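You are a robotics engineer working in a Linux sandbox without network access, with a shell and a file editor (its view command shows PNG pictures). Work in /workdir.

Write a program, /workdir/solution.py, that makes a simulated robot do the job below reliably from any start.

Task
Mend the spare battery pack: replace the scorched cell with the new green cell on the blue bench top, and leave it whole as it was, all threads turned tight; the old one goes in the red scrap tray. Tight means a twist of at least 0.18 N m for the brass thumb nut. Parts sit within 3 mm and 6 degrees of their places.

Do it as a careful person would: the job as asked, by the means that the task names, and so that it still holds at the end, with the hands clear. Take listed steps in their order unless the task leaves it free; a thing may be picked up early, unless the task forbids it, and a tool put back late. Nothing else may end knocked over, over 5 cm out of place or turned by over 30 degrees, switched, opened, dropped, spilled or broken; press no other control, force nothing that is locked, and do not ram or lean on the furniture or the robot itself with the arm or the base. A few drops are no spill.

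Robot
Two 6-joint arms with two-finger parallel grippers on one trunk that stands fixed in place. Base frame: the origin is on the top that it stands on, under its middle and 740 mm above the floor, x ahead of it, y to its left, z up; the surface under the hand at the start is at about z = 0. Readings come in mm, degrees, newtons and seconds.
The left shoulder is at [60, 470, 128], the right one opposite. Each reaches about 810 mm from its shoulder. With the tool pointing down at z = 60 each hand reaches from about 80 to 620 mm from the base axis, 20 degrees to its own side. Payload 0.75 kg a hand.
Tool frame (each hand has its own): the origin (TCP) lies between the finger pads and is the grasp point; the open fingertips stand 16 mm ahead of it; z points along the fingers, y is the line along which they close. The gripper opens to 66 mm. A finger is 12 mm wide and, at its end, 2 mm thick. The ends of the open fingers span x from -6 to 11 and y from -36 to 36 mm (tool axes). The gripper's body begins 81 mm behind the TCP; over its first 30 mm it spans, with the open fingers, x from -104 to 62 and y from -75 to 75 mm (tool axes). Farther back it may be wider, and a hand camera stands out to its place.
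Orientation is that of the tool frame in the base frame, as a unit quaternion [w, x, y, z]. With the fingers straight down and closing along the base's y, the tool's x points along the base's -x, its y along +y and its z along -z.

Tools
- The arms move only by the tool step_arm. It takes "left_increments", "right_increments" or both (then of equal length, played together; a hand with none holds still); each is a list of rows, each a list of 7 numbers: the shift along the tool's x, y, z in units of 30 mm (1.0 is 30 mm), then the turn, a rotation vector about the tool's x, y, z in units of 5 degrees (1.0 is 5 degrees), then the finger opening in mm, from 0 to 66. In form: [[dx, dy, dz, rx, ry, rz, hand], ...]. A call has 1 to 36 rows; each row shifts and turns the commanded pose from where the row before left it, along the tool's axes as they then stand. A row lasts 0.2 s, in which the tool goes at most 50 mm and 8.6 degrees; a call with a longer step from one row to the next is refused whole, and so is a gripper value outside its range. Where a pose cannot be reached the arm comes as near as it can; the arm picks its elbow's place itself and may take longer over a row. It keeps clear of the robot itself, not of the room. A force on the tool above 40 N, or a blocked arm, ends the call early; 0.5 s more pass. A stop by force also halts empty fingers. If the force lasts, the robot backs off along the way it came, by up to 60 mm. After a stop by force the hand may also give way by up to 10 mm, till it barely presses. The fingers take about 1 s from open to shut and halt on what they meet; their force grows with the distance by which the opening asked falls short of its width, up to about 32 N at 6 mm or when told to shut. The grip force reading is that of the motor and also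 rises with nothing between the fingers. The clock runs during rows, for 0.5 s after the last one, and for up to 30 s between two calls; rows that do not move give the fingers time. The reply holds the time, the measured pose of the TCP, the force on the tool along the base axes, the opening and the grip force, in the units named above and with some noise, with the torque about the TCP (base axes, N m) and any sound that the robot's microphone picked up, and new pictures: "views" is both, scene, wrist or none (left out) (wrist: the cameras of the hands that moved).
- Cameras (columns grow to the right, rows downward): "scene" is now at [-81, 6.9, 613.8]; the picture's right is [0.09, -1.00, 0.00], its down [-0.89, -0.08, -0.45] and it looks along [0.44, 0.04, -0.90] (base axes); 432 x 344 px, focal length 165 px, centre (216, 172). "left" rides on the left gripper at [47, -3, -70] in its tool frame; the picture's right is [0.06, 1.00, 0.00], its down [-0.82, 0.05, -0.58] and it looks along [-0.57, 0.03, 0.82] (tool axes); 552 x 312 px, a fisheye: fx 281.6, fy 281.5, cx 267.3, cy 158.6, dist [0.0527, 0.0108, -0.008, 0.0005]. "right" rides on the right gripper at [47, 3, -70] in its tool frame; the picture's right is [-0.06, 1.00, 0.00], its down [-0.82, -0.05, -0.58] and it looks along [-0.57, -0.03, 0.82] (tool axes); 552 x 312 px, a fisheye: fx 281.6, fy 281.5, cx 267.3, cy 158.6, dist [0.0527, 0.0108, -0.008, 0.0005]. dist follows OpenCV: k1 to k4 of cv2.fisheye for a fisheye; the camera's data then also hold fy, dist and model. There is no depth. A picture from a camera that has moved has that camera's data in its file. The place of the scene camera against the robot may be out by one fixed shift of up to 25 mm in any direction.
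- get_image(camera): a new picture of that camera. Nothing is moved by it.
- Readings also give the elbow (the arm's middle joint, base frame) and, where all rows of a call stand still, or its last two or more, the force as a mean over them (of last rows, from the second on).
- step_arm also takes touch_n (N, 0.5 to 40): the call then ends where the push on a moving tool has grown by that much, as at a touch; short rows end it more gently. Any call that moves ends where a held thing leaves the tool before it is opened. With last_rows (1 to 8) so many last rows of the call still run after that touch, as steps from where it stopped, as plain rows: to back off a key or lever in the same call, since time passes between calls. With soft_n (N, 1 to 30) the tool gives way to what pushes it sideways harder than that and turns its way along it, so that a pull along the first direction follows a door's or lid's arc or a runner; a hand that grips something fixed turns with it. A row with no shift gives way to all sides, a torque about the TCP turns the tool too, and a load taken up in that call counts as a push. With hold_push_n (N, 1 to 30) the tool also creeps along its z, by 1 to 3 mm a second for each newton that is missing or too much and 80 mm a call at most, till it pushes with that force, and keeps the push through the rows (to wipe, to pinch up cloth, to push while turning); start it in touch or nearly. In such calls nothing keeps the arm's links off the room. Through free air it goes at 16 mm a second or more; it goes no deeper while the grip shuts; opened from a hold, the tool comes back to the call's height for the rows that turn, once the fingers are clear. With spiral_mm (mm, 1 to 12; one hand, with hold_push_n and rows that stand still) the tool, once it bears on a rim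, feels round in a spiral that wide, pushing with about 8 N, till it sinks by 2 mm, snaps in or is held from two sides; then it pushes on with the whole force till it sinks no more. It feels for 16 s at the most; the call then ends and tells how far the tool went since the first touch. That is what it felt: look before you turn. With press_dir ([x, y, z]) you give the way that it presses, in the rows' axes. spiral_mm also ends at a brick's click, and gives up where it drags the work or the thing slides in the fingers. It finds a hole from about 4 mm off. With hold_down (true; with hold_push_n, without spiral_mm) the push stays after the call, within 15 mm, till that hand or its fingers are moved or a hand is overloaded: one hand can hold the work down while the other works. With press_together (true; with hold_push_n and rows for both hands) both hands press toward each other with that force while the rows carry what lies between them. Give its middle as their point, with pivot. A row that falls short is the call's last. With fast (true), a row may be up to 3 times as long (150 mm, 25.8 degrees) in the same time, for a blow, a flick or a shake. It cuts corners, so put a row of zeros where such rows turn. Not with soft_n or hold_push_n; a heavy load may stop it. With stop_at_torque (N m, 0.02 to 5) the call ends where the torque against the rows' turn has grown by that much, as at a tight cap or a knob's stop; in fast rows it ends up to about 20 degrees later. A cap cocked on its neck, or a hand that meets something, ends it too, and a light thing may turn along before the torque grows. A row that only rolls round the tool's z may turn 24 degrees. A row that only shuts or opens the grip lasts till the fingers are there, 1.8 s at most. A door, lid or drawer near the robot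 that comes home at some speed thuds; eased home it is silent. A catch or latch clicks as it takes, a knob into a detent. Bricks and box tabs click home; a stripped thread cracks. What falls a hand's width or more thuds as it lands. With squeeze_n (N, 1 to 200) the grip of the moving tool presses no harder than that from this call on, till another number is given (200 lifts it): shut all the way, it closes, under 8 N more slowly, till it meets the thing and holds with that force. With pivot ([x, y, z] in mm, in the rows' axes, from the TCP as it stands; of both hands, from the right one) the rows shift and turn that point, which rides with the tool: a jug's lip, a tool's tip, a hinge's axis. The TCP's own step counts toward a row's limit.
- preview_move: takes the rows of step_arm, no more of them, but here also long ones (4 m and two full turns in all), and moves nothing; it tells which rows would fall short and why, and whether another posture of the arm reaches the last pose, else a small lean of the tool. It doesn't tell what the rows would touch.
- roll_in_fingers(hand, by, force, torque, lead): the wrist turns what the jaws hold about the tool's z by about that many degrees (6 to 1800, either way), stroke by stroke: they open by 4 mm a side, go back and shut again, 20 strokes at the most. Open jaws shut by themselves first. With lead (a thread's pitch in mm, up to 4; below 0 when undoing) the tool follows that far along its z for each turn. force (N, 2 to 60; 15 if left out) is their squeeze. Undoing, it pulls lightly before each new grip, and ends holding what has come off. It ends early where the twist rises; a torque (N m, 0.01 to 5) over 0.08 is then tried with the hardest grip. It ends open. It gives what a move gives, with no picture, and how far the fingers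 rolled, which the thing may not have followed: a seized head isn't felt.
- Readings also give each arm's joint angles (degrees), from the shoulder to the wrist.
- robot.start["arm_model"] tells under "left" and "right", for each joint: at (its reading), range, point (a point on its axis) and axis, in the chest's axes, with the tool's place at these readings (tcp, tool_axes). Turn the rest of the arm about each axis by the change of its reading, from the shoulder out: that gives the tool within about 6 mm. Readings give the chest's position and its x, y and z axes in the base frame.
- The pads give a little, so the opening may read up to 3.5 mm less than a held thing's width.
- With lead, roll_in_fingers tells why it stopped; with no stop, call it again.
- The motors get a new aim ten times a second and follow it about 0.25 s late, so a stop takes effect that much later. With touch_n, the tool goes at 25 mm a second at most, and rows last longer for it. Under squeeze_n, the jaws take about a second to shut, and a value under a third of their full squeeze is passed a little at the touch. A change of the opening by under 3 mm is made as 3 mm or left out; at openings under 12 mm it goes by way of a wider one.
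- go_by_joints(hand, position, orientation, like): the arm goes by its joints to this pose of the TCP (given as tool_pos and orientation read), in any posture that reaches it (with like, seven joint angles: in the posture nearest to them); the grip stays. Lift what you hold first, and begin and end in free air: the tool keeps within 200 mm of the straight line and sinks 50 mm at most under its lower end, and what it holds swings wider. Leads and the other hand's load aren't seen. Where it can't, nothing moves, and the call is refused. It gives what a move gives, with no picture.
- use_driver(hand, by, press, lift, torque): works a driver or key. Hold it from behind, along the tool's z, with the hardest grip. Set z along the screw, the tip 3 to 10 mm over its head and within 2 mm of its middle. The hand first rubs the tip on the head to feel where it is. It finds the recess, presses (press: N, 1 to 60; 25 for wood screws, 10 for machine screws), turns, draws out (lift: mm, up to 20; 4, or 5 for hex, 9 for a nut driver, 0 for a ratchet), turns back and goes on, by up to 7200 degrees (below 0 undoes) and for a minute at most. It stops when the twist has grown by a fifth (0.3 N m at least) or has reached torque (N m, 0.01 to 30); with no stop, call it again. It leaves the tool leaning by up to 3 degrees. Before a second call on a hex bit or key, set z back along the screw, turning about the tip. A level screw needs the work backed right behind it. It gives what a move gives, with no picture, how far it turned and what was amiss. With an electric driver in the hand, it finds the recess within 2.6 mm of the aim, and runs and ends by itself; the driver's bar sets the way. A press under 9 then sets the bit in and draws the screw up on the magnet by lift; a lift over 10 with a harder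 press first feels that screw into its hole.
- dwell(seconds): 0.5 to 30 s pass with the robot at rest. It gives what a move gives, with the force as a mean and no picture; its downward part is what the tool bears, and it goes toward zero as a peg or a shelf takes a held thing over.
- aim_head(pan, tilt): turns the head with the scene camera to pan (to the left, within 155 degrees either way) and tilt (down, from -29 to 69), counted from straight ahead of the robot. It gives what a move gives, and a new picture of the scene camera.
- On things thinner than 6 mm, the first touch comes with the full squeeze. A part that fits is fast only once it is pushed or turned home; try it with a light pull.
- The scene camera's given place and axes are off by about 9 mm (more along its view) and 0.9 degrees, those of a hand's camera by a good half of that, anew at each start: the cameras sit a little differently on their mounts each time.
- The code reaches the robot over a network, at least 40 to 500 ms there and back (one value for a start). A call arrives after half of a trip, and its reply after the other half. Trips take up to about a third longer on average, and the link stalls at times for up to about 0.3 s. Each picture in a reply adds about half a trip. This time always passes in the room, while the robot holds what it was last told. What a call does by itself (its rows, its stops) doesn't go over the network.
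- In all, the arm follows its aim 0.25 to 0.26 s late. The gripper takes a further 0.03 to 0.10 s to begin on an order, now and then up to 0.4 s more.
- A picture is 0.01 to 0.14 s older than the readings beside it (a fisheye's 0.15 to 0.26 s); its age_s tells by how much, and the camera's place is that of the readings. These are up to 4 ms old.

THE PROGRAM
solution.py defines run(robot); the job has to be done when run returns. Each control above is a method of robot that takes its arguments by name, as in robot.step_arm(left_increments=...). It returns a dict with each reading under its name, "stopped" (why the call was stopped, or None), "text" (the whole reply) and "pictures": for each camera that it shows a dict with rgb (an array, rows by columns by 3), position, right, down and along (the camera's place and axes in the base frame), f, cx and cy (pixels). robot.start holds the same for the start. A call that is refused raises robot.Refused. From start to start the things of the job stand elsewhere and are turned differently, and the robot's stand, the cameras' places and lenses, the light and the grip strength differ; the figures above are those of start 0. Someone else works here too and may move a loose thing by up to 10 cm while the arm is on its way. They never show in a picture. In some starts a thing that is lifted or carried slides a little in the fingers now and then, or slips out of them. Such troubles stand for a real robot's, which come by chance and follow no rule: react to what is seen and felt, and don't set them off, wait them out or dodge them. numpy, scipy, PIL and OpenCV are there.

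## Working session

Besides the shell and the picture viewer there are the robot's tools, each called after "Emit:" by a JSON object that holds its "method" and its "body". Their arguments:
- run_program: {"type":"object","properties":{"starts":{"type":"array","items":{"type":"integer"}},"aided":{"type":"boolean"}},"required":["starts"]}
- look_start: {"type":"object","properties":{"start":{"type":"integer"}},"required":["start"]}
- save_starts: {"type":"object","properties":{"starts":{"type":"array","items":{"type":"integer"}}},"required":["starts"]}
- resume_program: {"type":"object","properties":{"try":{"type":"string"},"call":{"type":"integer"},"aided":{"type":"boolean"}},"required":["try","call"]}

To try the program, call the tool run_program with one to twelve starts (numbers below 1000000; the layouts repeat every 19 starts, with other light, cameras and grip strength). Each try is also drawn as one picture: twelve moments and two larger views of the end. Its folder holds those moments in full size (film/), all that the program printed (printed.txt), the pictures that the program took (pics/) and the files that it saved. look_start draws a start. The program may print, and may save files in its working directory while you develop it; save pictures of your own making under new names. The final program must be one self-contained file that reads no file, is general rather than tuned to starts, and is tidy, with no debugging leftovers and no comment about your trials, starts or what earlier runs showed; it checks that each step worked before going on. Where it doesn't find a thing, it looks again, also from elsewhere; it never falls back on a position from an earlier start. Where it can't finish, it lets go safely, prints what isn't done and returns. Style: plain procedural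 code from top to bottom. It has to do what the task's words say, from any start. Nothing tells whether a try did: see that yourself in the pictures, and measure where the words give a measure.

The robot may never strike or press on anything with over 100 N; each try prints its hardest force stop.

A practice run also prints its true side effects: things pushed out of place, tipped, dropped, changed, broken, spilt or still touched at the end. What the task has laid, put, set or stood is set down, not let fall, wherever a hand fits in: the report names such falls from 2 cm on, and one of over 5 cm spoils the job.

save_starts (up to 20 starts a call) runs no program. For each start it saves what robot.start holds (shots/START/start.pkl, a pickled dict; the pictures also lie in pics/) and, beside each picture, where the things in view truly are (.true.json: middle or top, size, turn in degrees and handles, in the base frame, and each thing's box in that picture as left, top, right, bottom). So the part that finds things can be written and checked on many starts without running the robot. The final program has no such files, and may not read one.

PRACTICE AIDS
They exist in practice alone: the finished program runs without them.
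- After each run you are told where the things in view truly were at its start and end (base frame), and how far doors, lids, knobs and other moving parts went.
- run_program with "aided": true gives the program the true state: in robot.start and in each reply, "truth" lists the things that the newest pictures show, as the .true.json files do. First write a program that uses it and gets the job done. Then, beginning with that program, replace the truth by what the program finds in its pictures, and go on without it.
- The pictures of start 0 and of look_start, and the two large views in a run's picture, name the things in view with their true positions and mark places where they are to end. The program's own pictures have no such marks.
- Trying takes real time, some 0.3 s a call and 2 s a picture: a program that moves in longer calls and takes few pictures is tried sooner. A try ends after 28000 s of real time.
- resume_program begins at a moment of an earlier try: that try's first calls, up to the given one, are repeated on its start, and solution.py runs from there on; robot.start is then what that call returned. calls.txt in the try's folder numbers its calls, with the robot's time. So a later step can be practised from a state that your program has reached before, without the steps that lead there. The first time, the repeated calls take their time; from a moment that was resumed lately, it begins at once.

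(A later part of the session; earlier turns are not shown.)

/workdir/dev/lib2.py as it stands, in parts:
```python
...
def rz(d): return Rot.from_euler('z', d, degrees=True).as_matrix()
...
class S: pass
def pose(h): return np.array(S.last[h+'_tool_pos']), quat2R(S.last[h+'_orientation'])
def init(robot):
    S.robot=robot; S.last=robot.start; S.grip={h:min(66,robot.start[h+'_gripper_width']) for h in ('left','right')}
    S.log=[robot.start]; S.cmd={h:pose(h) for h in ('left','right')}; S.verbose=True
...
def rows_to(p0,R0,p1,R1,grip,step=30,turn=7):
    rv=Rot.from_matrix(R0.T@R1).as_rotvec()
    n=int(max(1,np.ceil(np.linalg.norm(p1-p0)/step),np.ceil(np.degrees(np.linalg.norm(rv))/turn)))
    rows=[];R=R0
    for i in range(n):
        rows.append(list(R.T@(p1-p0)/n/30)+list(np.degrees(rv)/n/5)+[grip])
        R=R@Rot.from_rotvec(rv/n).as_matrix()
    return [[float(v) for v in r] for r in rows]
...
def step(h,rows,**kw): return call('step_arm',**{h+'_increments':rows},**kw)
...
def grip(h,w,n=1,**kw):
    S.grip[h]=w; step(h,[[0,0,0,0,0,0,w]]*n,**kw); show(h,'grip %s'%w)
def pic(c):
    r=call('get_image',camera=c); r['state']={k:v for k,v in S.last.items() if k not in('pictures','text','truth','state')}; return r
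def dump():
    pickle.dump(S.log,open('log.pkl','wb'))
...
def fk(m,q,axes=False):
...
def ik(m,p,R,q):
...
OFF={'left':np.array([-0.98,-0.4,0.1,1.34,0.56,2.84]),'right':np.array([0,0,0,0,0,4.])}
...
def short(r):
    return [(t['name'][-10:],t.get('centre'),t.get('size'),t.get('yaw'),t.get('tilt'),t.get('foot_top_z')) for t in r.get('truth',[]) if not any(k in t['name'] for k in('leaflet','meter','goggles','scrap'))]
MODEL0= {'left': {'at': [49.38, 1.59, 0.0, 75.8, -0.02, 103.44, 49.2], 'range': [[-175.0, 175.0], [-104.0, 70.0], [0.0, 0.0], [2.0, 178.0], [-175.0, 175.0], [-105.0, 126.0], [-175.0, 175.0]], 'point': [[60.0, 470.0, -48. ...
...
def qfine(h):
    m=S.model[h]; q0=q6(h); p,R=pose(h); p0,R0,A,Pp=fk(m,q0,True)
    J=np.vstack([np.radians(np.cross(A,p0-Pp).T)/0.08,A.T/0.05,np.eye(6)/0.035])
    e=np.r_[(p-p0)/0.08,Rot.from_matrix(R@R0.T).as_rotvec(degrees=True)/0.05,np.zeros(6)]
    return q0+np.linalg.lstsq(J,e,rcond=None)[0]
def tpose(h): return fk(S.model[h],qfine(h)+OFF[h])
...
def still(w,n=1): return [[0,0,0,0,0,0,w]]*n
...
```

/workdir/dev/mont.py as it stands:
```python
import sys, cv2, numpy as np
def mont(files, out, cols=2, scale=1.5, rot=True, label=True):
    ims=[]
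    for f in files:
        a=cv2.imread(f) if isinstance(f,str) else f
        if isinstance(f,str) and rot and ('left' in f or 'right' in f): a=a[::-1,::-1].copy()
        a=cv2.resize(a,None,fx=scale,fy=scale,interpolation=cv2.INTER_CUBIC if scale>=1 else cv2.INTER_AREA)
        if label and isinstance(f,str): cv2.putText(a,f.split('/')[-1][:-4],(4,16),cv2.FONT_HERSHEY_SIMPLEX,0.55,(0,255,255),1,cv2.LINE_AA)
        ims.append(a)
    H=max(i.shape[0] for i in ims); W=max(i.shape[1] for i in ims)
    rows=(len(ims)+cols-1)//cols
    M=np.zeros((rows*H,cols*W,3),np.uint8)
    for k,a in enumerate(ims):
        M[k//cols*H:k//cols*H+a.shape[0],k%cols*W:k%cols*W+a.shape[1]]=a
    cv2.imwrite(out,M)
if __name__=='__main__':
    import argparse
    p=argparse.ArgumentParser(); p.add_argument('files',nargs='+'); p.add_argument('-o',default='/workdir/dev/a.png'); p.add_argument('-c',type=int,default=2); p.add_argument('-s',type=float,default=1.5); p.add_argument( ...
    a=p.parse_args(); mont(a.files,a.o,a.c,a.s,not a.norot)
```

View /workdir/dev/a.png

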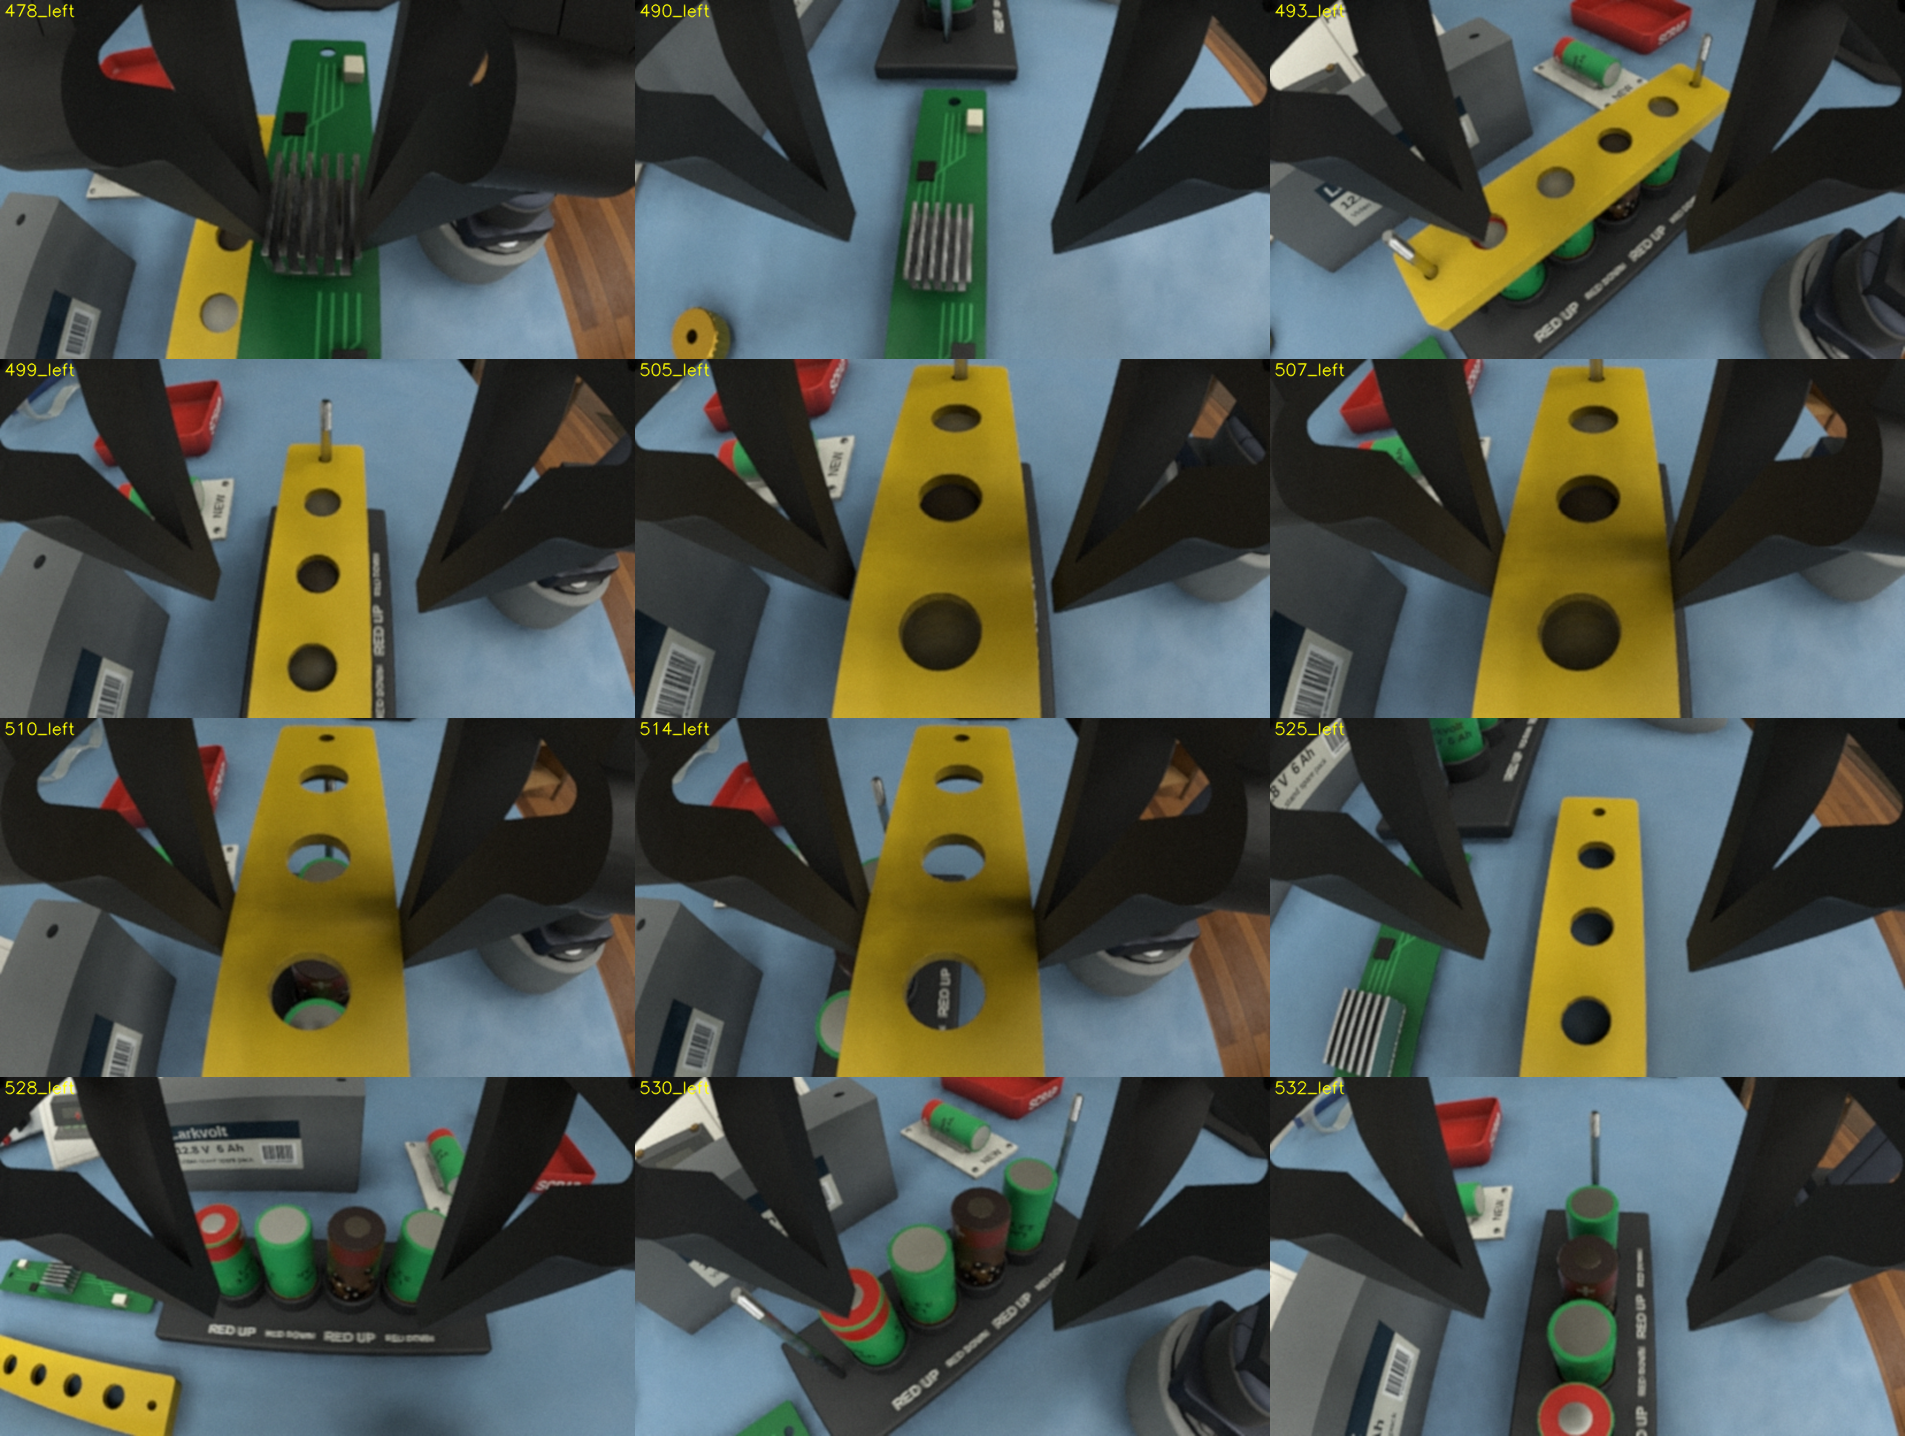

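```bash
cd /workdir; cat > dev/crop.py <<'E'
import sys,cv2,numpy as np
sys.path.insert(0,'/workdir/dev')
from mont import mont
def crop(f,x,y,w,h,s):
    a=cv2.imread(f)
    if 'scene' not in f: a=a[::-1,::-1]
    return cv2.resize(a[max(y,0):y+h,max(x,0):x+w].copy(),None,fx=s,fy=s,interpolation=cv2.INTER_CUBIC)
E
python3 - <<'E'
import sys; sys.path.insert(0,'dev')
from crop import *
P='runs/010_start0/pics/'
mont([crop(P+'493_left.png',85,185,80,80,7),crop(P+'530_left.png',70,170,130,100,5),crop(P+'499_left.png',245,25,80,80,7),crop(P+'510_left.png',245,0,80,80,7),crop(P+'528_left.png',150,100,250,130,2.6),crop(P+'478_left.png',245,25,80,80,7)],'dev/a.png',3,1)
E
sed -n '495,540p' runs/010_start0/calls.txt | cut -c1-150
```

```text
(no output)
```

View /workdir/dev/a.png

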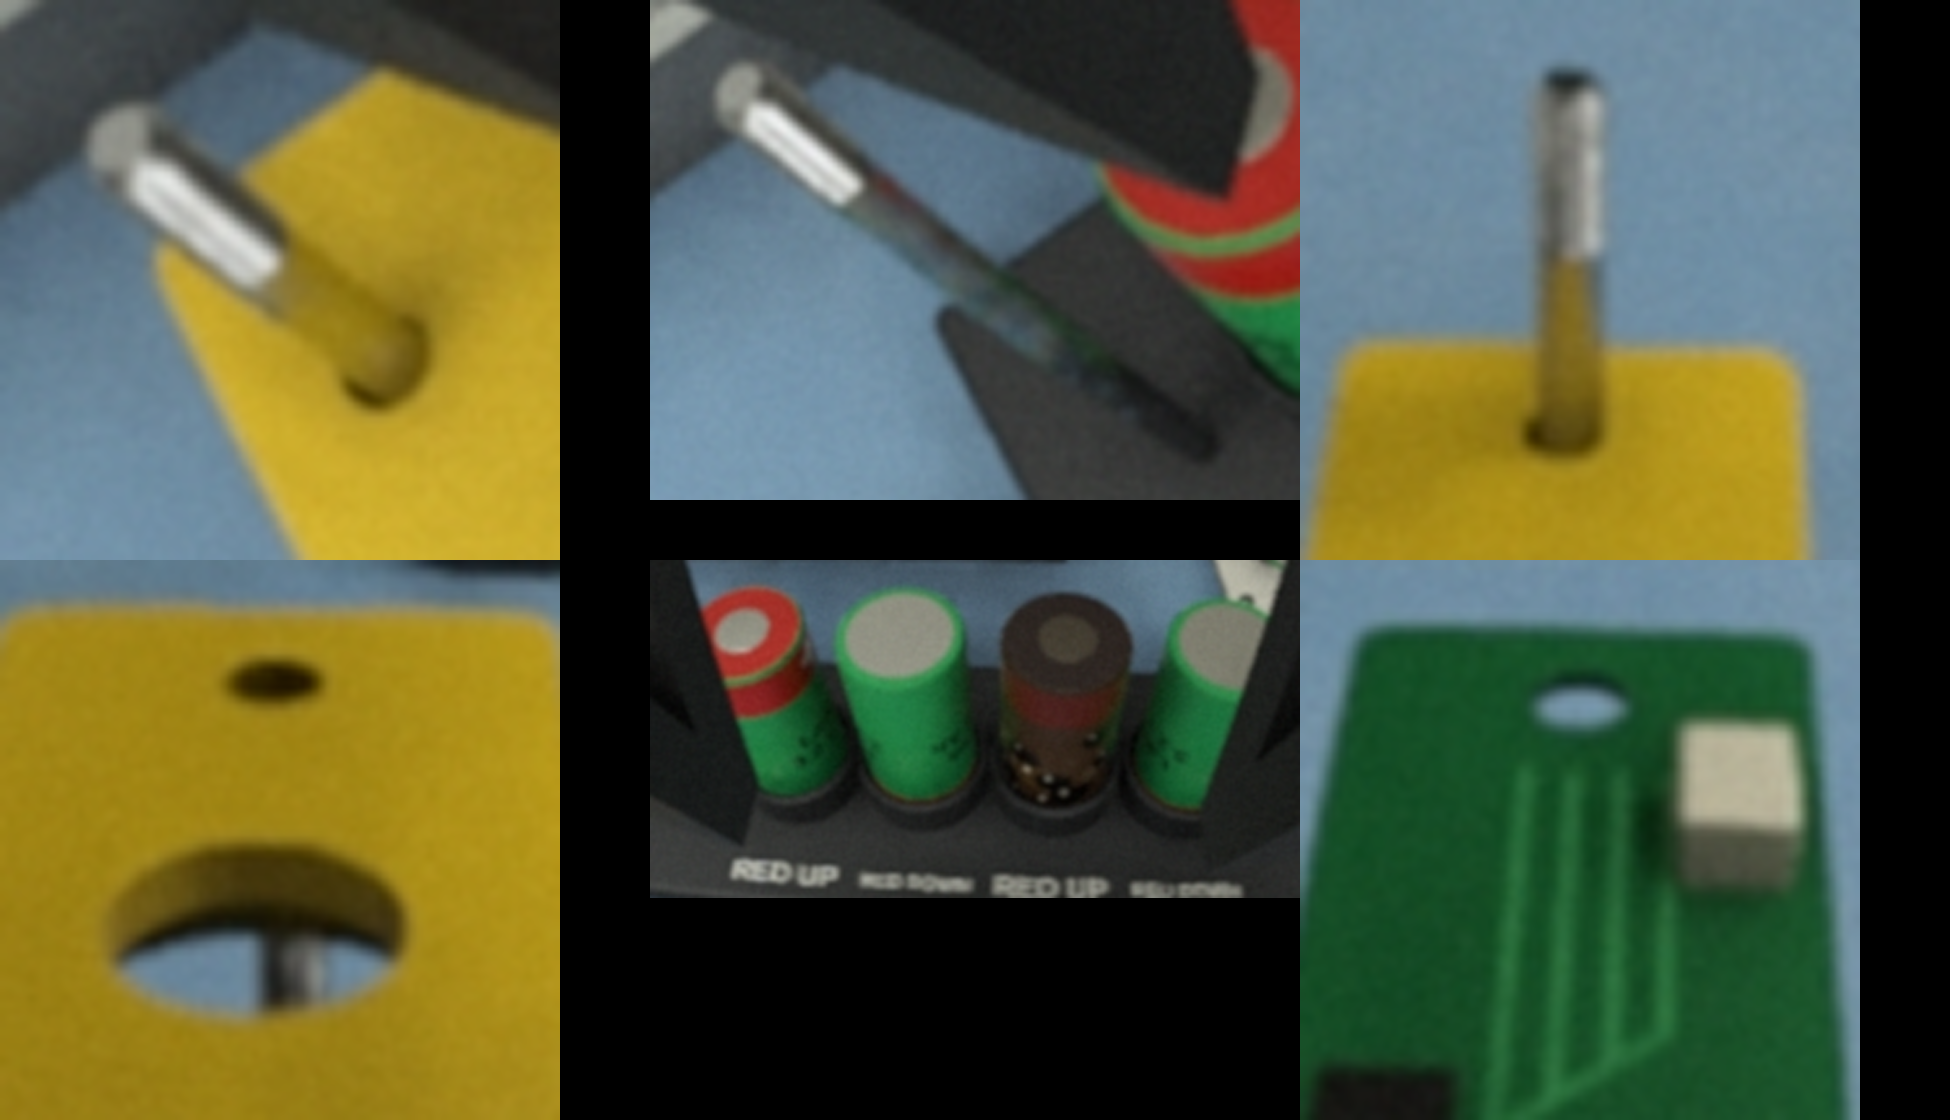

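```bash
cd /workdir; wc -l runs/010_start0/calls.txt; head -5 runs/010_start0/calls.txt | cut -c1-200; tail -62 runs/010_start0/calls.txt | cut -c1-170; cat runs/010_start0/printed.txt | tail -40 | cut -c1-250
```

```text
487 runs/010_start0/calls.txt
1 2.6 s step_arm
2 5.2 s step_arm
3 6.4 s step_arm
4 8.3 s step_arm
5 9.3 s step_arm
426 461.1 s step_arm
427 461.2 s get_image
428 462.4 s step_arm
429 462.5 s get_image
430 464.4 s step_arm
431 465.2 s step_arm
432 465.3 s get_image
433 466.9 s step_arm
434 467.7 s step_arm
435 467.8 s get_image
436 470.2 s step_arm
437 471.8 s step_arm
438 472.6 s step_arm
439 473.4 s step_arm
440 474.2 s step_arm
441 475.0 s step_arm
442 476.4 s step_arm
443 477.4 s step_arm
444 478.6 s step_arm
445 479.6 s step_arm
446 479.7 s get_image
447 481.1 s step_arm
448 483.5 s step_arm
449 483.6 s get_image
450 485.6 s step_arm
451 486.4 s step_arm
452 487.1 s step_arm
453 487.9 s step_arm
454 488.7 s step_arm
455 488.8 s get_image
456 490.6 s step_arm
457 491.4 s step_arm
458 492.1 s step_arm
459 492.9 s step_arm
460 493.7 s step_arm
461 493.8 s get_image
462 495.3 s step_arm
463 495.4 s get_image
464 497.4 s step_arm
465 498.2 s step_arm
466 498.2 s get_image
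467 499.9 s step_arm
468 500.6 s step_arm
469 500.7 s get_image
470 502.8 s step_arm
471 504.3 s step_arm
472 505.1 s step_arm
473 505.9 s step_arm
474 506.7 s step_arm
475 507.5 s step_arm
476 509.3 s step_arm
477 510.2 s step_arm
478 511.4 s step_arm
479 512.4 s step_arm
480 512.5 s get_image
481 513.9 s step_arm
482 517.1 s step_arm
483 517.2 s get_image
484 519.2 s step_arm
485 519.3 s get_image
486 521.4 s step_arm
487 521.4 s get_image
254 grip 42 l t 454.2 p [147.9 101.9 165.9] rot [ -0.2  -0.5 -70. ] F [-0.8, -1.0, -0.2] T [0.05, -0.01, 0.02] w 41.4 0.0 
259 goP [173.5  53.  140. ] err [-0.7  -0.08 -1.96] [ 0.01 -0.03 -0.11] it 5 F [0.8, -5.1, 0.0] 
261 goP [173.5  53.  110. ] err [ 0.46  0.02 -0.25] [ 0.01 -0.03  0.03] it 2 F [-1.5, 4.7, -1.2] 
263 shut l t 462.4 p [171.9  49.9 107.2] rot [   1.2    0.5 -100.3] F [-1.6, 5.4, -0.7] T [-0.07, -0.05, -0.04] w 22.9 32.2 
266 goP [173.5  53.  165. ] err [-0.19 -1.32  0.85] [ 0.06  0.08 -0.16] it 2 F [1.2, -2.6, -2.2] 
[(' pack base', [173.0, 53.0, 63.0], [240.0, 92.0, 126.0], -96.0, 0, [0.0, 126.0]), ('green cell', [302.0, -79.0, 22.0], [32.0, 32.0, 70.0], -90.0, 90, [5.0, 39.0]), ('tact board', [173.0, 52.0, 152.0], [206.0, 38.0, 22.0], -96.0, 0, [141.0, 164.0]),
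269 goP [128.5  58.  165. ] err [-0.42  1.33  0.37] [ 0.16  0.16 -0.03] it 2 F [0.8, -4.1, -1.5] 
271 goP [190. 290. 165.] err [ 2.69 -2.45  4.98] [-1.11 -0.14 -0.09] it 1 F [2.4, -3.5, 0.4] 
276 goP [190. 290.  35.] err [ 0.78 -1.07 -0.01] [-0.26  0.18 -0.14] it 5 F [1.9, -3.3, -1.2] 
278 goP [190.  290.   25.5] err [ 1.68 -1.77  0.38] [ 0.12 -0.08 -0.15] it 2 F [-0.1, 1.2, 1.0] 
279 grip 60 l t 478.6 p [192.3 286.1  24.7] rot [   1.     0.7 -101.2] F [0.3, 0.0, 1.8] T [0.11, 0.09, 0.04] w 59.9 0.1 
280 goP [190. 290.  70.] err [-3.69  4.21 -1.75] [ 0.6   0.12 -0.45] it 1 F [-0.3, -0.2, -3.3] 
282 goP [190. 290. 170.] err [ 2.34  3.76 -2.69] [0.41 0.22 0.91] it 1 F [-0.3, 0.4, -2.2] 
283 goP [133.5  93.  150. ] err [-0.62 -0.06 -2.28] [-0.09 -0.9  -0.02] it 1 F [-0.5, 5.3, -1.2] 
289 goP [173.5  53.  140. ] err [-0.41  1.35  0.82] [-0.19 -0.1  -0.03] it 5 F [-1.7, 4.9, -0.8] 
295 goP [173.5  53.   90. ] err [ 0.21  0.05 -0.5 ] [ 0.03 -0.01 -0.27] it 5 F [1.7, -6.3, -1.3] 
297 shut l t 495.3 p [171.8  50.5  87.2] rot [   1.4    0.3 -100.5] F [0.8, -3.2, 0.1] T [-0.15, 0.04, 0.01] w 43.3 32.2 
300 goP [173.5  53.  150. ] err [ 1.27  0.69 -0.14] [ 0.2  -0.01  0.37] it 2 F [0.2, -1.1, -4.0] 
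[(' pack base', [173.0, 53.0, 63.0], [240.0, 92.0, 126.0], -96.0, 0, [0.0, 126.0]), ('green cell', [180.0, 112.0, 49.0], [32.0, 32.0, 70.0], -96.0, 0, [14.0, 84.0]), ('green cell', [175.0, 73.0, 49.0], [32.0, 32.0, 70.0], -96.0, 180, [14.0, 84.0]), (
303 goP [128.5  58.  150. ] err [-1.36  0.57  1.83] [ 0.19 -0.15  0.12] it 2 F [-0.2, 3.8, -3.7] 
305 goP [100. 260. 150.] err [ 0.04 -6.9   3.26] [-1.04 -0.08 -0.12] it 1 F [-0.1, -3.9, -0.3] 
310 goP [100. 260.  35.] err [-0.29 -0.02  1.31] [ 0.09 -0.01  0.15] it 5 F [-1.0, 2.6, -0.6] 
312 goP [100. 260.  18.] err [ 0.19 -0.44  0.26] [-0.09 -0.06 -0.31] it 2 F [0.4, -1.7, 0.9] 
313 grip 60 l t 511.4 p [100.  257.8  16.8] rot [   1.     0.1 -101.1] F [-0.2, 0.2, 1.6] T [-0.03, 0.02, 0.0] w 60.3 0.0 
314 goP [100. 260.  70.] err [ 0.71  3.53 -3.77] [ 0.16  0.19 -0.01] it 1 F [0.1, 0.2, -3.3] 
316 goP [100. 260. 170.] err [-1.59  3.01  0.42] [0.14 0.05 0.05] it 1 F [0.4, -0.6, -2.5] 
317 goP [103.5  53.  150. ] err [ 2.45 -1.26 -3.94] [ 0.31 -0.28  0.05] it 1 F [0.3, 5.8, -1.6] 
[(' pack base', [173.0, 53.0, 63.0], [240.0, 92.0, 126.0], -96.0, 0, [0.0, 126.0]), ('green cell', [180.0, 112.0, 49.0], [32.0, 32.0, 70.0], -96.0, 0, [14.0, 84.0]), ('green cell', [175.0, 73.0, 49.0], [32.0, 32.0, 70.0], -96.0, 180, [14.0, 84.0]), (
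319 goP [133.5  93.  140. ] err [-1.47  1.14 -1.65] [0.8  0.26 0.11] it 1 F [1.3, -6.3, 0.6] 
[(' pack base', [173.0, 53.0, 63.0], [240.0, 92.0, 126.0], -96.0, 0, [0.0, 126.0]), ('green cell', [180.0, 112.0, 49.0], [32.0, 32.0, 70.0], -96.0, 0, [14.0, 84.0]), ('green cell', [175.0, 73.0, 49.0], [32.0, 32.0, 70.0], -96.0, 180, [14.0, 84.0]), (
321 goP [173.5  83.  150. ] err [0.15 0.68 3.2 ] [-0.49  0.    0.06] it 1 F [-1.9, 5.8, -1.7] 
[(' pack base', [173.0, 53.0, 63.0], [240.0, 92.0, 126.0], -96.0, 0, [0.0, 126.0]), ('green cell', [180.0, 112.0, 49.0], [32.0, 32.0, 70.0], -96.0, 0, [14.0, 84.0]), ('green cell', [175.0, 73.0, 49.0], [32.0, 32.0, 70.0], -96.0, 180, [14.0, 84.0]), (
```

```bash
cd /workdir; python3 - <<'E'
import pickle,numpy as np
np.set_printoptions(suppress=True,precision=2,linewidth=220,sign=' ',floatmode='fixed')
d=pickle.load(open('runs/010_start0/steps.pkl','rb'))
pq=None
for k,qc,q1,q2,F in d[:50]:
    if pq is not None: print(qc-pc,'|',q1-pq,'|',qc-q2,'|',q2-q1)
    pq=q2;pc=qc
E
```

```text
[ 0.20 -0.80 -0.10 -0.80  0.40  0.00] | [ 0.00 -0.04  0.00 -0.59  0.14  0.00] | [ 0.24  0.55 -1.23 -0.44  0.84  0.03] | [ 0.00  0.00  0.00  0.00  0.00  0.00]
[ 0.00 -0.10 -0.20 -0.20 -0.20  0.00] | [-0.01 -0.04 -0.10 -0.41  0.15 -0.00] | [ 0.25  0.50 -1.33 -0.23  0.49  0.03] | [ 0.00  0.00  0.00  0.00  0.00  0.00]
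[-0.80 -0.80 -0.10 -0.40 -0.80 -0.40] | [-0.46 -0.78 -0.09 -0.31 -0.58 -0.27] | [-0.08  0.49 -1.32 -0.31  0.30 -0.10] | [-0.00 -0.01 -0.02 -0.02 -0.02 -0.00]
[-0.20 -0.20 -0.40 -0.80  0.00 -0.80] | [-0.25 -0.53  0.04 -0.69 -0.45 -0.74] | [-0.04  0.82 -1.76 -0.42  0.75 -0.16] | [ 0.00  0.00  0.00  0.00  0.00  0.00]
[-0.10 -0.80 -0.10 -0.10  0.40 -0.40] | [-0.22 -0.67 -0.06 -0.01  0.34 -0.28] | [ 0.08  0.69 -1.81 -0.51  0.81 -0.28] | [ 0.00  0.00  0.00  0.00  0.00  0.00]
[ 0.40  0.10  0.20  0.00  0.80  0.20] | [ 0.34 -0.03 -0.10 -0.08  0.81 -0.10] | [ 0.17  0.81 -1.44 -0.44  0.66  0.02] | [-0.02  0.01 -0.07  0.01  0.13 -0.01]
[ 0.40 -0.20  0.80  0.10  0.80 -0.40] | [ 0.16 -0.04  0.01 -0.02  1.07 -0.53] | [ 0.40  0.65 -0.66 -0.32  0.40  0.15] | [ 0.00  0.00  0.00  0.00  0.00  0.00]
[ 0.20  0.20 -0.20 -0.80  0.00  0.20] | [ 0.24 -0.02  0.08 -0.57 -0.09  0.18] | [ 0.36  0.87 -0.94 -0.55  0.49  0.17] | [ 0.00  0.00  0.00  0.00  0.00  0.00]
[ 0.20  0.20  0.20 -0.20  0.10  0.40] | [ 0.11 -0.00  0.01 -0.21  0.00  0.22] | [ 0.43  1.08 -0.79 -0.43  0.61  0.28] | [ 0.02 -0.01  0.05 -0.11 -0.02  0.06]
[-0.80 -0.80 -0.40  0.80 -0.80  0.00] | [-0.38 -0.12  0.01  0.48 -0.49  0.12] | [ 0.01  0.40 -1.20 -0.11  0.30  0.16] | [ 0.00  0.00  0.00  0.00  0.00  0.00]
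[ 0.10 -0.80  0.10  0.20  0.10 -0.10] | [ 0.04 -1.05  0.01  0.09 -0.19  0.01] | [ 0.07  0.65 -1.11  0.00  0.58  0.05] | [ 0.00  0.00  0.00  0.00  0.00  0.00]
[-0.40  0.00 -0.80 -0.40  0.00  0.40] | [-0.23 -0.05 -0.07  0.02 -0.01  0.43] | [-0.05  0.71 -1.80 -0.42  0.60  0.04] | [-0.06 -0.02 -0.04  0.01  0.00 -0.02]
[-0.10  0.00  0.20 -0.80 -0.40  0.00] | [-0.01 -0.04 -0.04 -0.89 -0.39  0.21] | [-0.14  0.75 -1.56 -0.33  0.58 -0.17] | [ 0.00  0.00  0.00  0.00  0.00  0.00]
[-0.10 -0.80 -0.10 -0.10  0.00  0.00] | [-0.12 -0.81 -0.03 -0.21 -0.00 -0.18] | [-0.13  0.76 -1.62 -0.22  0.58  0.01] | [ 0.00  0.00  0.00  0.00  0.00  0.00]
[ 0.20 -0.20 -0.20 -0.80 -0.80 -0.40] | [-0.02 -0.07 -0.25 -0.64 -0.40 -0.11] | [ 0.09  0.65 -1.54 -0.34  0.20 -0.28] | [ 0.01 -0.02 -0.04 -0.04 -0.02  0.01]
[-0.80 -0.20  0.00 -0.80 -0.80  0.00] | [-0.81 -0.10  0.03 -0.66 -0.84 -0.24] | [ 0.10  0.54 -1.57 -0.48  0.24 -0.05] | [ 0.00  0.00  0.00  0.00  0.00  0.00]
[ 0.10 -0.40  0.20 -0.10 -0.80 -0.40] | [-0.01 -0.40 -0.04 -0.08 -1.04 -0.49] | [ 0.20  0.54 -1.33 -0.50  0.48  0.05] | [ 0.00  0.00  0.00  0.00  0.00  0.00]
[ 0.10  0.20 -0.20 -0.80  0.40  0.40] | [ 0.02 -0.03  0.01 -0.68 -0.00  0.40] | [ 0.29  0.79 -1.52 -0.50  0.89 -0.05] | [ 0.00 -0.01 -0.01 -0.12 -0.01  0.09]
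[-0.20  0.80  0.40 -0.10  0.00  0.00] | [-0.04  0.01  0.01 -0.16  0.40 -0.08] | [ 0.13  1.58 -1.14 -0.44  0.49  0.03] | [ 0.00  0.00  0.00  0.00  0.00  0.00]
[ 0.40  0.80  0.80  0.10 -0.20  0.00] | [ 0.34  0.69  0.08  0.01  0.00  0.04] | [ 0.19  1.69 -0.42 -0.35  0.29 -0.01] | [ 0.00  0.00  0.00  0.00  0.00  0.00]
[ 0.40  0.20 -0.40  0.00  0.40  0.20] | [ 0.38  0.09 -0.01 -0.03  0.20  0.18] | [ 0.18  1.76 -0.75 -0.33  0.41 -0.06] | [ 0.03  0.04 -0.06  0.00  0.09  0.07]
[ 0.40  0.80  0.20  0.20  0.80 -0.10] | [ 0.24  0.85  0.03  0.21  0.76 -0.09] | [ 0.34  1.71 -0.57 -0.33  0.45 -0.07] | [ 0.00  0.00  0.00  0.00  0.00  0.00]
[ 0.00  0.00  0.20  0.20  0.20  0.40] | [ 0.27  0.02  0.11 -0.01  0.20  0.22] | [ 0.07  1.70 -0.48 -0.12  0.45  0.11] | [ 0.00  0.00  0.00  0.00  0.00  0.00]
[-0.80  0.80 -0.10 -0.20 -0.20  0.80] | [-0.69  0.61  0.03  0.00 -0.05  0.66] | [-0.02  1.87 -0.64 -0.33  0.30  0.20] | [-0.02  0.02  0.02  0.01 -0.00  0.05]
[-0.40 -0.40 -0.80 -0.20  0.00  0.00] | [-0.41 -0.02 -0.06 -0.03 -0.05  0.35] | [-0.01  1.48 -1.38 -0.50  0.36 -0.14] | [ 0.00  0.00  0.00  0.00  0.00  0.00]
[-0.10  0.00  0.00 -0.20  0.10  0.00] | [-0.13 -0.02 -0.02 -0.02 -0.10 -0.20] | [ 0.01  1.50 -1.36 -0.68  0.56  0.06] | [ 0.00  0.00  0.00  0.00  0.00  0.00]
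[-0.40  0.20 -0.80 -0.80 -0.20 -0.40] | [-0.36 -0.01 -0.63 -0.96 -0.11 -0.19] | [ 0.03  1.70 -1.55 -0.50  0.75 -0.17] | [-0.05  0.01  0.02 -0.01 -0.28  0.02]
[-0.40  0.80 -0.10 -0.40  0.00 -0.20] | [-0.48  0.66 -0.06 -0.32 -0.04 -0.23] | [ 0.11  1.85 -1.59 -0.59  0.79 -0.14] | [ 0.00  0.00  0.00  0.00  0.00  0.00]
[-0.40 -0.10 -0.40 -0.40 -0.40 -0.10] | [-0.22  0.36 -0.85 -0.47  0.30 -0.17] | [-0.08  1.38 -1.14 -0.51  0.09 -0.07] | [ 0.00  0.00  0.00  0.00  0.00  0.00]
[ 0.20  0.40 -0.10  0.80  0.00  0.00] | [-0.01  0.00 -0.01  0.21 -0.49  0.10] | [ 0.13  1.76 -1.23  0.07  0.59 -0.17] | [ 0.00  0.02 -0.00  0.00 -0.01  0.00]
[-0.40  0.80 -0.20  0.20  0.20  0.40] | [-0.36  0.57 -0.00  0.48 -0.08 -0.02] | [ 0.09  1.99 -1.43 -0.21  0.87  0.25] | [ 0.00  0.00  0.00  0.00  0.00  0.00]
[ 0.20  0.20  0.80  0.00  0.10  0.10] | [ 0.01  0.17  0.67  0.00 -0.02  0.23] | [ 0.28  2.02 -1.30 -0.21  0.99  0.11] | [ 0.00  0.00  0.00  0.00  0.00  0.00]
[-0.10  0.80  0.10  0.40  0.10  0.80] | [ 0.00  1.02  0.04  0.23  0.30  0.98] | [ 0.20  1.79 -1.25 -0.09  0.80 -0.06] | [-0.02  0.01  0.01  0.06 -0.01 -0.01]
[ 0.40  0.20  0.10  0.80  0.20  0.80] | [ 0.31  0.27 -0.03  0.91  0.21  0.79] | [ 0.30  1.72 -1.12 -0.20  0.79 -0.05] | [ 0.00  0.00  0.00  0.00  0.00  0.00]
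[ 0.40  0.00  0.10  0.40 -0.10  0.10] | [ 0.37  0.07 -0.03  0.52  0.10  0.13] | [ 0.32  1.65 -0.99 -0.32  0.59 -0.09] | [ 0.00  0.00  0.00  0.00  0.00  0.00]
[ 0.00 -0.40 -0.10  0.10 -0.20  0.00] | [ 0.02 -0.00  0.02  0.21 -0.17 -0.21] | [ 0.28  1.25 -1.10 -0.43  0.57  0.14] | [ 0.02  0.00 -0.01 -0.00 -0.01 -0.02]
[-0.20  0.00 -0.40  0.00 -0.40 -0.80] | [ 0.01  0.00 -0.00  0.00 -0.11 -0.46] | [ 0.07  1.25 -1.50 -0.43  0.28 -0.19] | [ 0.00  0.00  0.00  0.00  0.00  0.00]
[-0.20 -0.40 -0.80 -0.40  0.40  0.40] | [-0.11 -0.02 -0.78 -0.23  0.06  0.05] | [-0.01  0.87 -1.52 -0.60  0.62  0.16] | [ 0.00  0.00  0.00  0.00  0.00  0.00]
[ 0.00  0.00 -0.10  0.20 -0.40 -0.40] | [-0.12 -0.03 -0.39  0.03 -0.05 -0.06] | [ 0.08  0.90 -1.03 -0.40  0.27 -0.07] | [ 0.03  0.00 -0.20 -0.03 -0.00 -0.11]
[-0.80 -0.80 -0.10 -0.20 -0.80  0.20] | [-0.82 -0.25 -0.01 -0.10 -0.80  0.13] | [ 0.10  0.36 -1.12 -0.50  0.27  0.01] | [ 0.00  0.00  0.00  0.00  0.00  0.00]
[-0.80  0.00 -0.40 -0.20 -0.20 -0.10] | [-0.75 -0.11 -0.27 -0.18 -0.04 -0.25] | [ 0.05  0.47 -1.25 -0.52  0.11  0.16] | [ 0.00  0.00  0.00  0.00  0.00  0.00]
[ 0.40 -0.20  0.80 -0.20  0.80  0.00] | [-0.01  0.02 -0.19 -0.11  0.54  0.04] | [ 0.47  0.26 -0.27 -0.60  0.36  0.12] | [-0.00 -0.01  0.01 -0.00  0.01 -0.00]
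[ 0.00  0.20  0.40 -0.80  0.00  0.40] | [ 0.11 -0.04  0.67 -0.70 -0.04  0.49] | [ 0.36  0.51 -0.54 -0.70  0.41  0.03] | [ 0.00  0.00  0.00  0.00  0.00  0.00]
[ 0.20  0.40 -0.80  0.00  0.80  0.20] | [ 0.19 -0.02  0.01 -0.08  0.74  0.09] | [ 0.36  0.93 -1.34 -0.62  0.47  0.14] | [ 0.00  0.00  0.00  0.00  0.00  0.00]
[ 0.20  0.80 -0.80  0.10 -0.10  0.80] | [ 0.35  0.04 -0.95 -0.10  0.16  0.91] | [ 0.21  1.58 -1.04 -0.42  0.17  0.03] | [ 0.01  0.11 -0.15  0.00  0.04  0.00]
[-0.40  0.80  0.20  0.80  0.10  0.40] | [-0.01  0.60  0.01  0.48 -0.19  0.41] | [-0.18  1.78 -0.85 -0.11  0.46  0.02] | [ 0.00  0.00  0.00  0.00  0.00  0.00]
[ 0.00  0.00  0.10  0.20  0.20  0.20] | [-0.10  0.04  0.06  0.48  0.01  0.09] | [-0.08  1.73 -0.81 -0.39  0.65  0.13] | [ 0.00  0.00  0.00  0.00  0.00  0.00]
[-0.40 -0.40 -0.10 -0.20 -0.80 -0.40] | [-0.47  0.05  0.04  0.03 -0.43 -0.01] | [ 0.01  1.28 -0.96 -0.62  0.28 -0.26] | [-0.02 -0.00  0.00 -0.01  0.00 -0.01]
[ 0.00  0.00 -0.10 -0.80  0.00 -0.40] | [ 0.03  0.00 -0.02 -0.72 -0.12 -0.58] | [-0.02  1.28 -1.03 -0.70  0.39 -0.08] | [ 0.00  0.00  0.00  0.00  0.00  0.00]
```

```bash
cd /workdir; cat > dev/lib3.py <<'E'
DEAD=np.array([0.15,0.5,0.42,0.12,0.2,0.1])
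def jac(m,q):
    p0,R0,A,Pp=fk(m,q,True); return np.vstack([np.radians(np.cross(A,p0-Pp).T),A.T])
def err6(h,p,R):
    pt,Rt=tpose(h); return np.r_[p-pt,Rot.from_matrix(R@Rt.T).as_rotvec(degrees=True)]
def jmove(h,dq,hold=True,step_=30,pause=0,**kw):
    m=S.model[h]; q=qfine(h); d=np.sign(dq)
    if not hasattr(S,'bias'): S.bias={}
    if h not in S.bias: S.bias[h]=ik(m,*S.cmd[h],q)-q
    qc=q+dq+S.bias[h]+DEAD*d
    p0,R0=S.cmd[h]; p1,R1=fk(m,qc)
    rows=rows_to(p0,R0,p1,R1,S.grip[h],step_)+still(S.grip[h],pause)
    while rows: step(h,rows[:36],**kw); rows=rows[36:]
    S.cmd[h]=(p1,R1)
    if S.last['stopped']: S.cmd[h]=pose(h); print('STOP',S.last['stopped']); return
    q1=qfine(h); mv=np.abs(q1-q)>0.06; lag=qc-q1
    if S.learn:
        gain=np.where(np.abs(dq).max()>3,1,0.5)
        S.bias[h]=np.where(mv,S.bias[h]+gain*(lag-DEAD*np.sign(q1-q)-S.bias[h]),np.clip(S.bias[h],lag-DEAD-0.03,lag+DEAD+0.03))
    S.jl.append((q,qc,q1))
S.learn=True; S.jl=[]
import itertools
SUB=[np.array(c,bool) for c in itertools.product((0,1),repeat=6)]
def fine(h,p,R,tol=(0.3,0.3,1.0,0.6,0.6,0.2),n=10):
    m=S.model[h]; p=np.array(p,float); tol=np.array(tol); hist=[]
    for i in range(n):
        e=err6(h,p,R); hist.append(round(float(np.abs(e/tol).max()),1))
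        if np.abs(e/tol).max()<1: break
        q=qfine(h)
        if np.abs(e/tol).max()>30: dq=ik(m,p,R,q+OFF[h])-OFF[h]-q
        else:
            J=jac(m,q+OFF[h])/tol[:,None]; best=None
            for s in SUB[1:]:
                x=np.linalg.lstsq(J[:,s],e/tol,rcond=None)[0]
                c=((J[:,s]@x-e/tol)**2).sum()+(J[:,s]**2).sum()*0.12**2
                if best is None or c<best[0]: best=(c,s,x)
            dq=np.zeros(6); dq[best[1]]=best[2]
        jmove(h,dq)
    return hist
E
cat > dev/e1.py <<'E'
def run(robot):
    robot.start.update(robot.step_arm(left_increments=[[0,0,0,0,0,0,0]]))
    init(robot); S.model=MODEL0; S.verbose=False
    h='left'; S.grip[h]=0; m=S.model[h]
    print(robot.preview_move(left_increments=[[0,0,0,0,0,0,0]]))
    p0,R=tpose(h); print(p0)
    c=p0*[1,1,0]; rng=np.random.default_rng(1)
    for z in (110,130,146): print(fine(h,c+[0,0,z],R,n=3),err6(h,c+[0,0,z],R))
    ax=-R[:,0]; ay=R[:,1]
    for k,(dx,dy,da) in enumerate([(0,0,0),(1,0,0),(-1,0,0),(0,1,0),(0,-1,0),(2,0,0),(-2,0,0),(0,2,0),(0,-2,0),(0,0,1),(0,0,-1),(0,0,0),(3,0,0),(-3,0,0),(0,3,0),(0,-3,0),(0,0,2),(0,0,-2),(0,0,0)]):
        P=c+dx*ax+dy*ay+[0,0,143]; Rk=rz(da)@R
        hist=fine(h,P,Rk)
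        def st():
            e=-err6(h,c,R); return np.array([e[:3]@ax,e[:3]@ay,e[2],e[3:]@ax,e[3:]@ay,e[5]])
        out=[st()]; J=jac(m,qfine(h)); 
        jmove(h,np.array([0,-3/J[2,1],0,0,0,0])); out.append(st()); S.learn=False
        jmove(h,np.array([0,-5/J[2,1],0,0,0,0])); out.append(st()); F=S.last['left_ft_force']
        print((dx,dy,da),hist,*out,F,sep='\n    ')
        jmove(h,np.array([0,(144-out[-1][2])/J[2,1],0,0,0,0])); S.learn=True
        if k%6==5: print(short(pic(h))[:1])
    print(short(pic(h)))
    pickle.dump(S.jl,open('jl.pkl','wb')); dump()
E
cat dev/lib2.py dev/lib3.py dev/e1.py > solution.py
```

```text
(no output)
```

Emit:
{"method": "resume_program", "body": {"try": "010_start0", "call": 463, "aided": true}}

```text
start 0: the program ran to its end; ended at 701 s after 262 calls; force stops 0; side effects: bp holder is still touched; picture: runs/011_start0/film.png
truly, at the start (base frame, mm): battery pack base middle [175.0, 52.0, 63.0], turned -95.0 degrees; green cell middle [302.0, -79.0, 22.0], turned -90.0 degrees; battery pack hood middle [175.0, 52.0, 65.0], turned -95.0 degrees; brass thumb nut middle [183.0, 144.0, 124.0], turned -95.0 degrees; brass thumb nut middle [166.0, -39.0, 124.0], turned -95.0 degrees; scrap top [340.0, -205.0, 4.0], turned -90.0 degrees; battery leaflet middle [499.0, 217.0, 133.0], turned -82.0 degrees; red scrap tray middle [340.0, -205.0, 16.0], turned -90.0 degrees; bench meter range knob middle [474.0, 529.0, 50.0], turned to 0.0 degrees (shut 0.0, open 180.0)
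truly, at the end (base frame, mm): 
truly, parts that move: bench meter range knob turns from 0 (shut) to 180 (open) degrees: 0 at the start, 0 to 0 on the way, 0 at the end
.2, 2.2, 2.1]
    [  0.43  -0.8  143.65  -1.21  -0.89  -0.08]
    [  0.46  -0.74 139.88  -1.43  -0.36   0.34]
    [  0.58  -0.59 134.99  -1.69   0.22   0.37]
    [-0.8, 0.8, -0.8]
(0, 0, 1)
    [5.8, 2.3, 1.9, 1.3, 1.8, 2.1, 1.4, 1.4, 1.8, 1.5]
    [  0.27   0.4  143.09  -0.86  -0.74   1.01]
    [  0.36   0.38 143.01  -0.91  -0.76   1.03]
    [ -0.27  -0.02 136.27  -1.35   0.32   1.04]
    [-0.7, 4.6, -2.3]
(0, 0, -1)
    [10.2, 3.7, 3.1, 1.8, 1.8, 1.5, 1.5, 1.5, 1.5, 1.5]
    [ -0.33   0.57 143.13  -0.83  -0.53  -1.03]
    [ -0.51   0.89 142.01  -0.78  -0.34  -0.93]
    [  0.02   1.04 139.71  -0.86  -0.16  -0.93]
    [-0.1, -0.7, 0.3]
(0, 0, 0)
    [4.3, 1.9, 1.9, 3.3, 1.3, 1.7, 3.7, 1.7, 3.6, 1.4]
    [  0.52   0.56 142.5   -0.71  -0.66  -0.01]
    [  0.83   1.05 139.63  -0.87  -0.44  -0.  ]
    [  0.75   1.04 135.75  -1.05   0.07  -0.01]
    [-0.2, 2.8, -0.9]
[]
(3, 0, 0)
    [8.5, 3.9, 1.5, 1.6, 1.7, 1.7, 1.4, 1.4, 1.4, 1.6]
    [  2.88   0.51 141.94  -0.93  -0.61   0.02]
    [  4.37   1.03 139.94  -0.9   -0.78   0.04]
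    [  4.26   0.97 134.41  -1.23  -0.     0.05]
    [0.2, 2.5, 0.3]
(-3, 0, 0)
    [23.2, 4.5, 2.1, 1.4, 1.5, 1.2, 1.3, 1.5, 1.6, 1.6]
    [ -2.41   0.45 143.77  -0.48   0.    -0.11]
    [ -2.52   0.64 143.77  -0.49   0.01  -0.16]
    [ -2.14   0.67 141.89  -0.57   0.14  -0.15]
    [0.9, 0.8, 0.5]
(0, 3, 0)
    [9.6, 1.1, 1.2, 1.2, 1.2, 1.2, 1.2, 1.3, 1.3, 1.4]
    [ -0.67   3.34 142.27   0.51  -0.54  -0.06]
    [ -0.26   3.45 142.31   0.52  -0.72   0.03]
    [ -0.56   3.31 138.89   0.31  -0.23  -0.03]
    [-0.5, 2.0, -0.2]
(0, -3, 0)
    [19.2, 2.6, 3.3, 2.7, 1.9, 1.8, 6.1, 2.2, 2.6, 1.7]
    [  0.41  -2.49 142.33  -1.1   -0.9   -0.24]
    [  0.33  -2.51 139.36  -1.29  -0.48  -0.22]
    [  1.    -2.25 133.77  -1.52   0.08  -0.21]
    [0.0, 2.6, -0.4]
(0, 0, 2)
    [11.1, 3.6, 1.5, 1.2, 2.3, 1.3, 2.8, 1.1, 1.2, 1.2]
    [  0.19   0.68 143.76  -0.1   -0.75   1.96]
    [  0.78   1.64 143.81   0.1   -0.96   1.97]
    [  1.24   1.63 140.23  -0.01  -0.6    1.95]
    [-0.4, 3.1, -0.4]
(0, 0, -2)
    [19.6, 3.0, 2.1, 2.1, 3.5, 3.0, 2.6, 2.2, 3.4, 1.8]
    [  0.09   0.99 142.44  -0.14  -0.66  -1.97]
    [ -0.07   0.97 142.26  -0.15  -0.62  -1.96]
    [ -0.24   0.83 138.31  -0.42  -0.08  -1.95]
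    [0.2, 0.3, 0.2]
[]
(0, 0, 0)
    [9.7, 4.2, 3.1, 3.6, 1.3, 1.8, 2.4, 1.2, 1.2, 1.8]
    [ -0.21   1.23 143.53   0.12  -0.78   0.11]
    [ -0.12   1.46 143.24   0.17  -0.81   0.05]
    [ -0.33   1.58 139.52  -0.05  -0.34   0.08]
    [0.3, 2.0, -0.6]
[]
```

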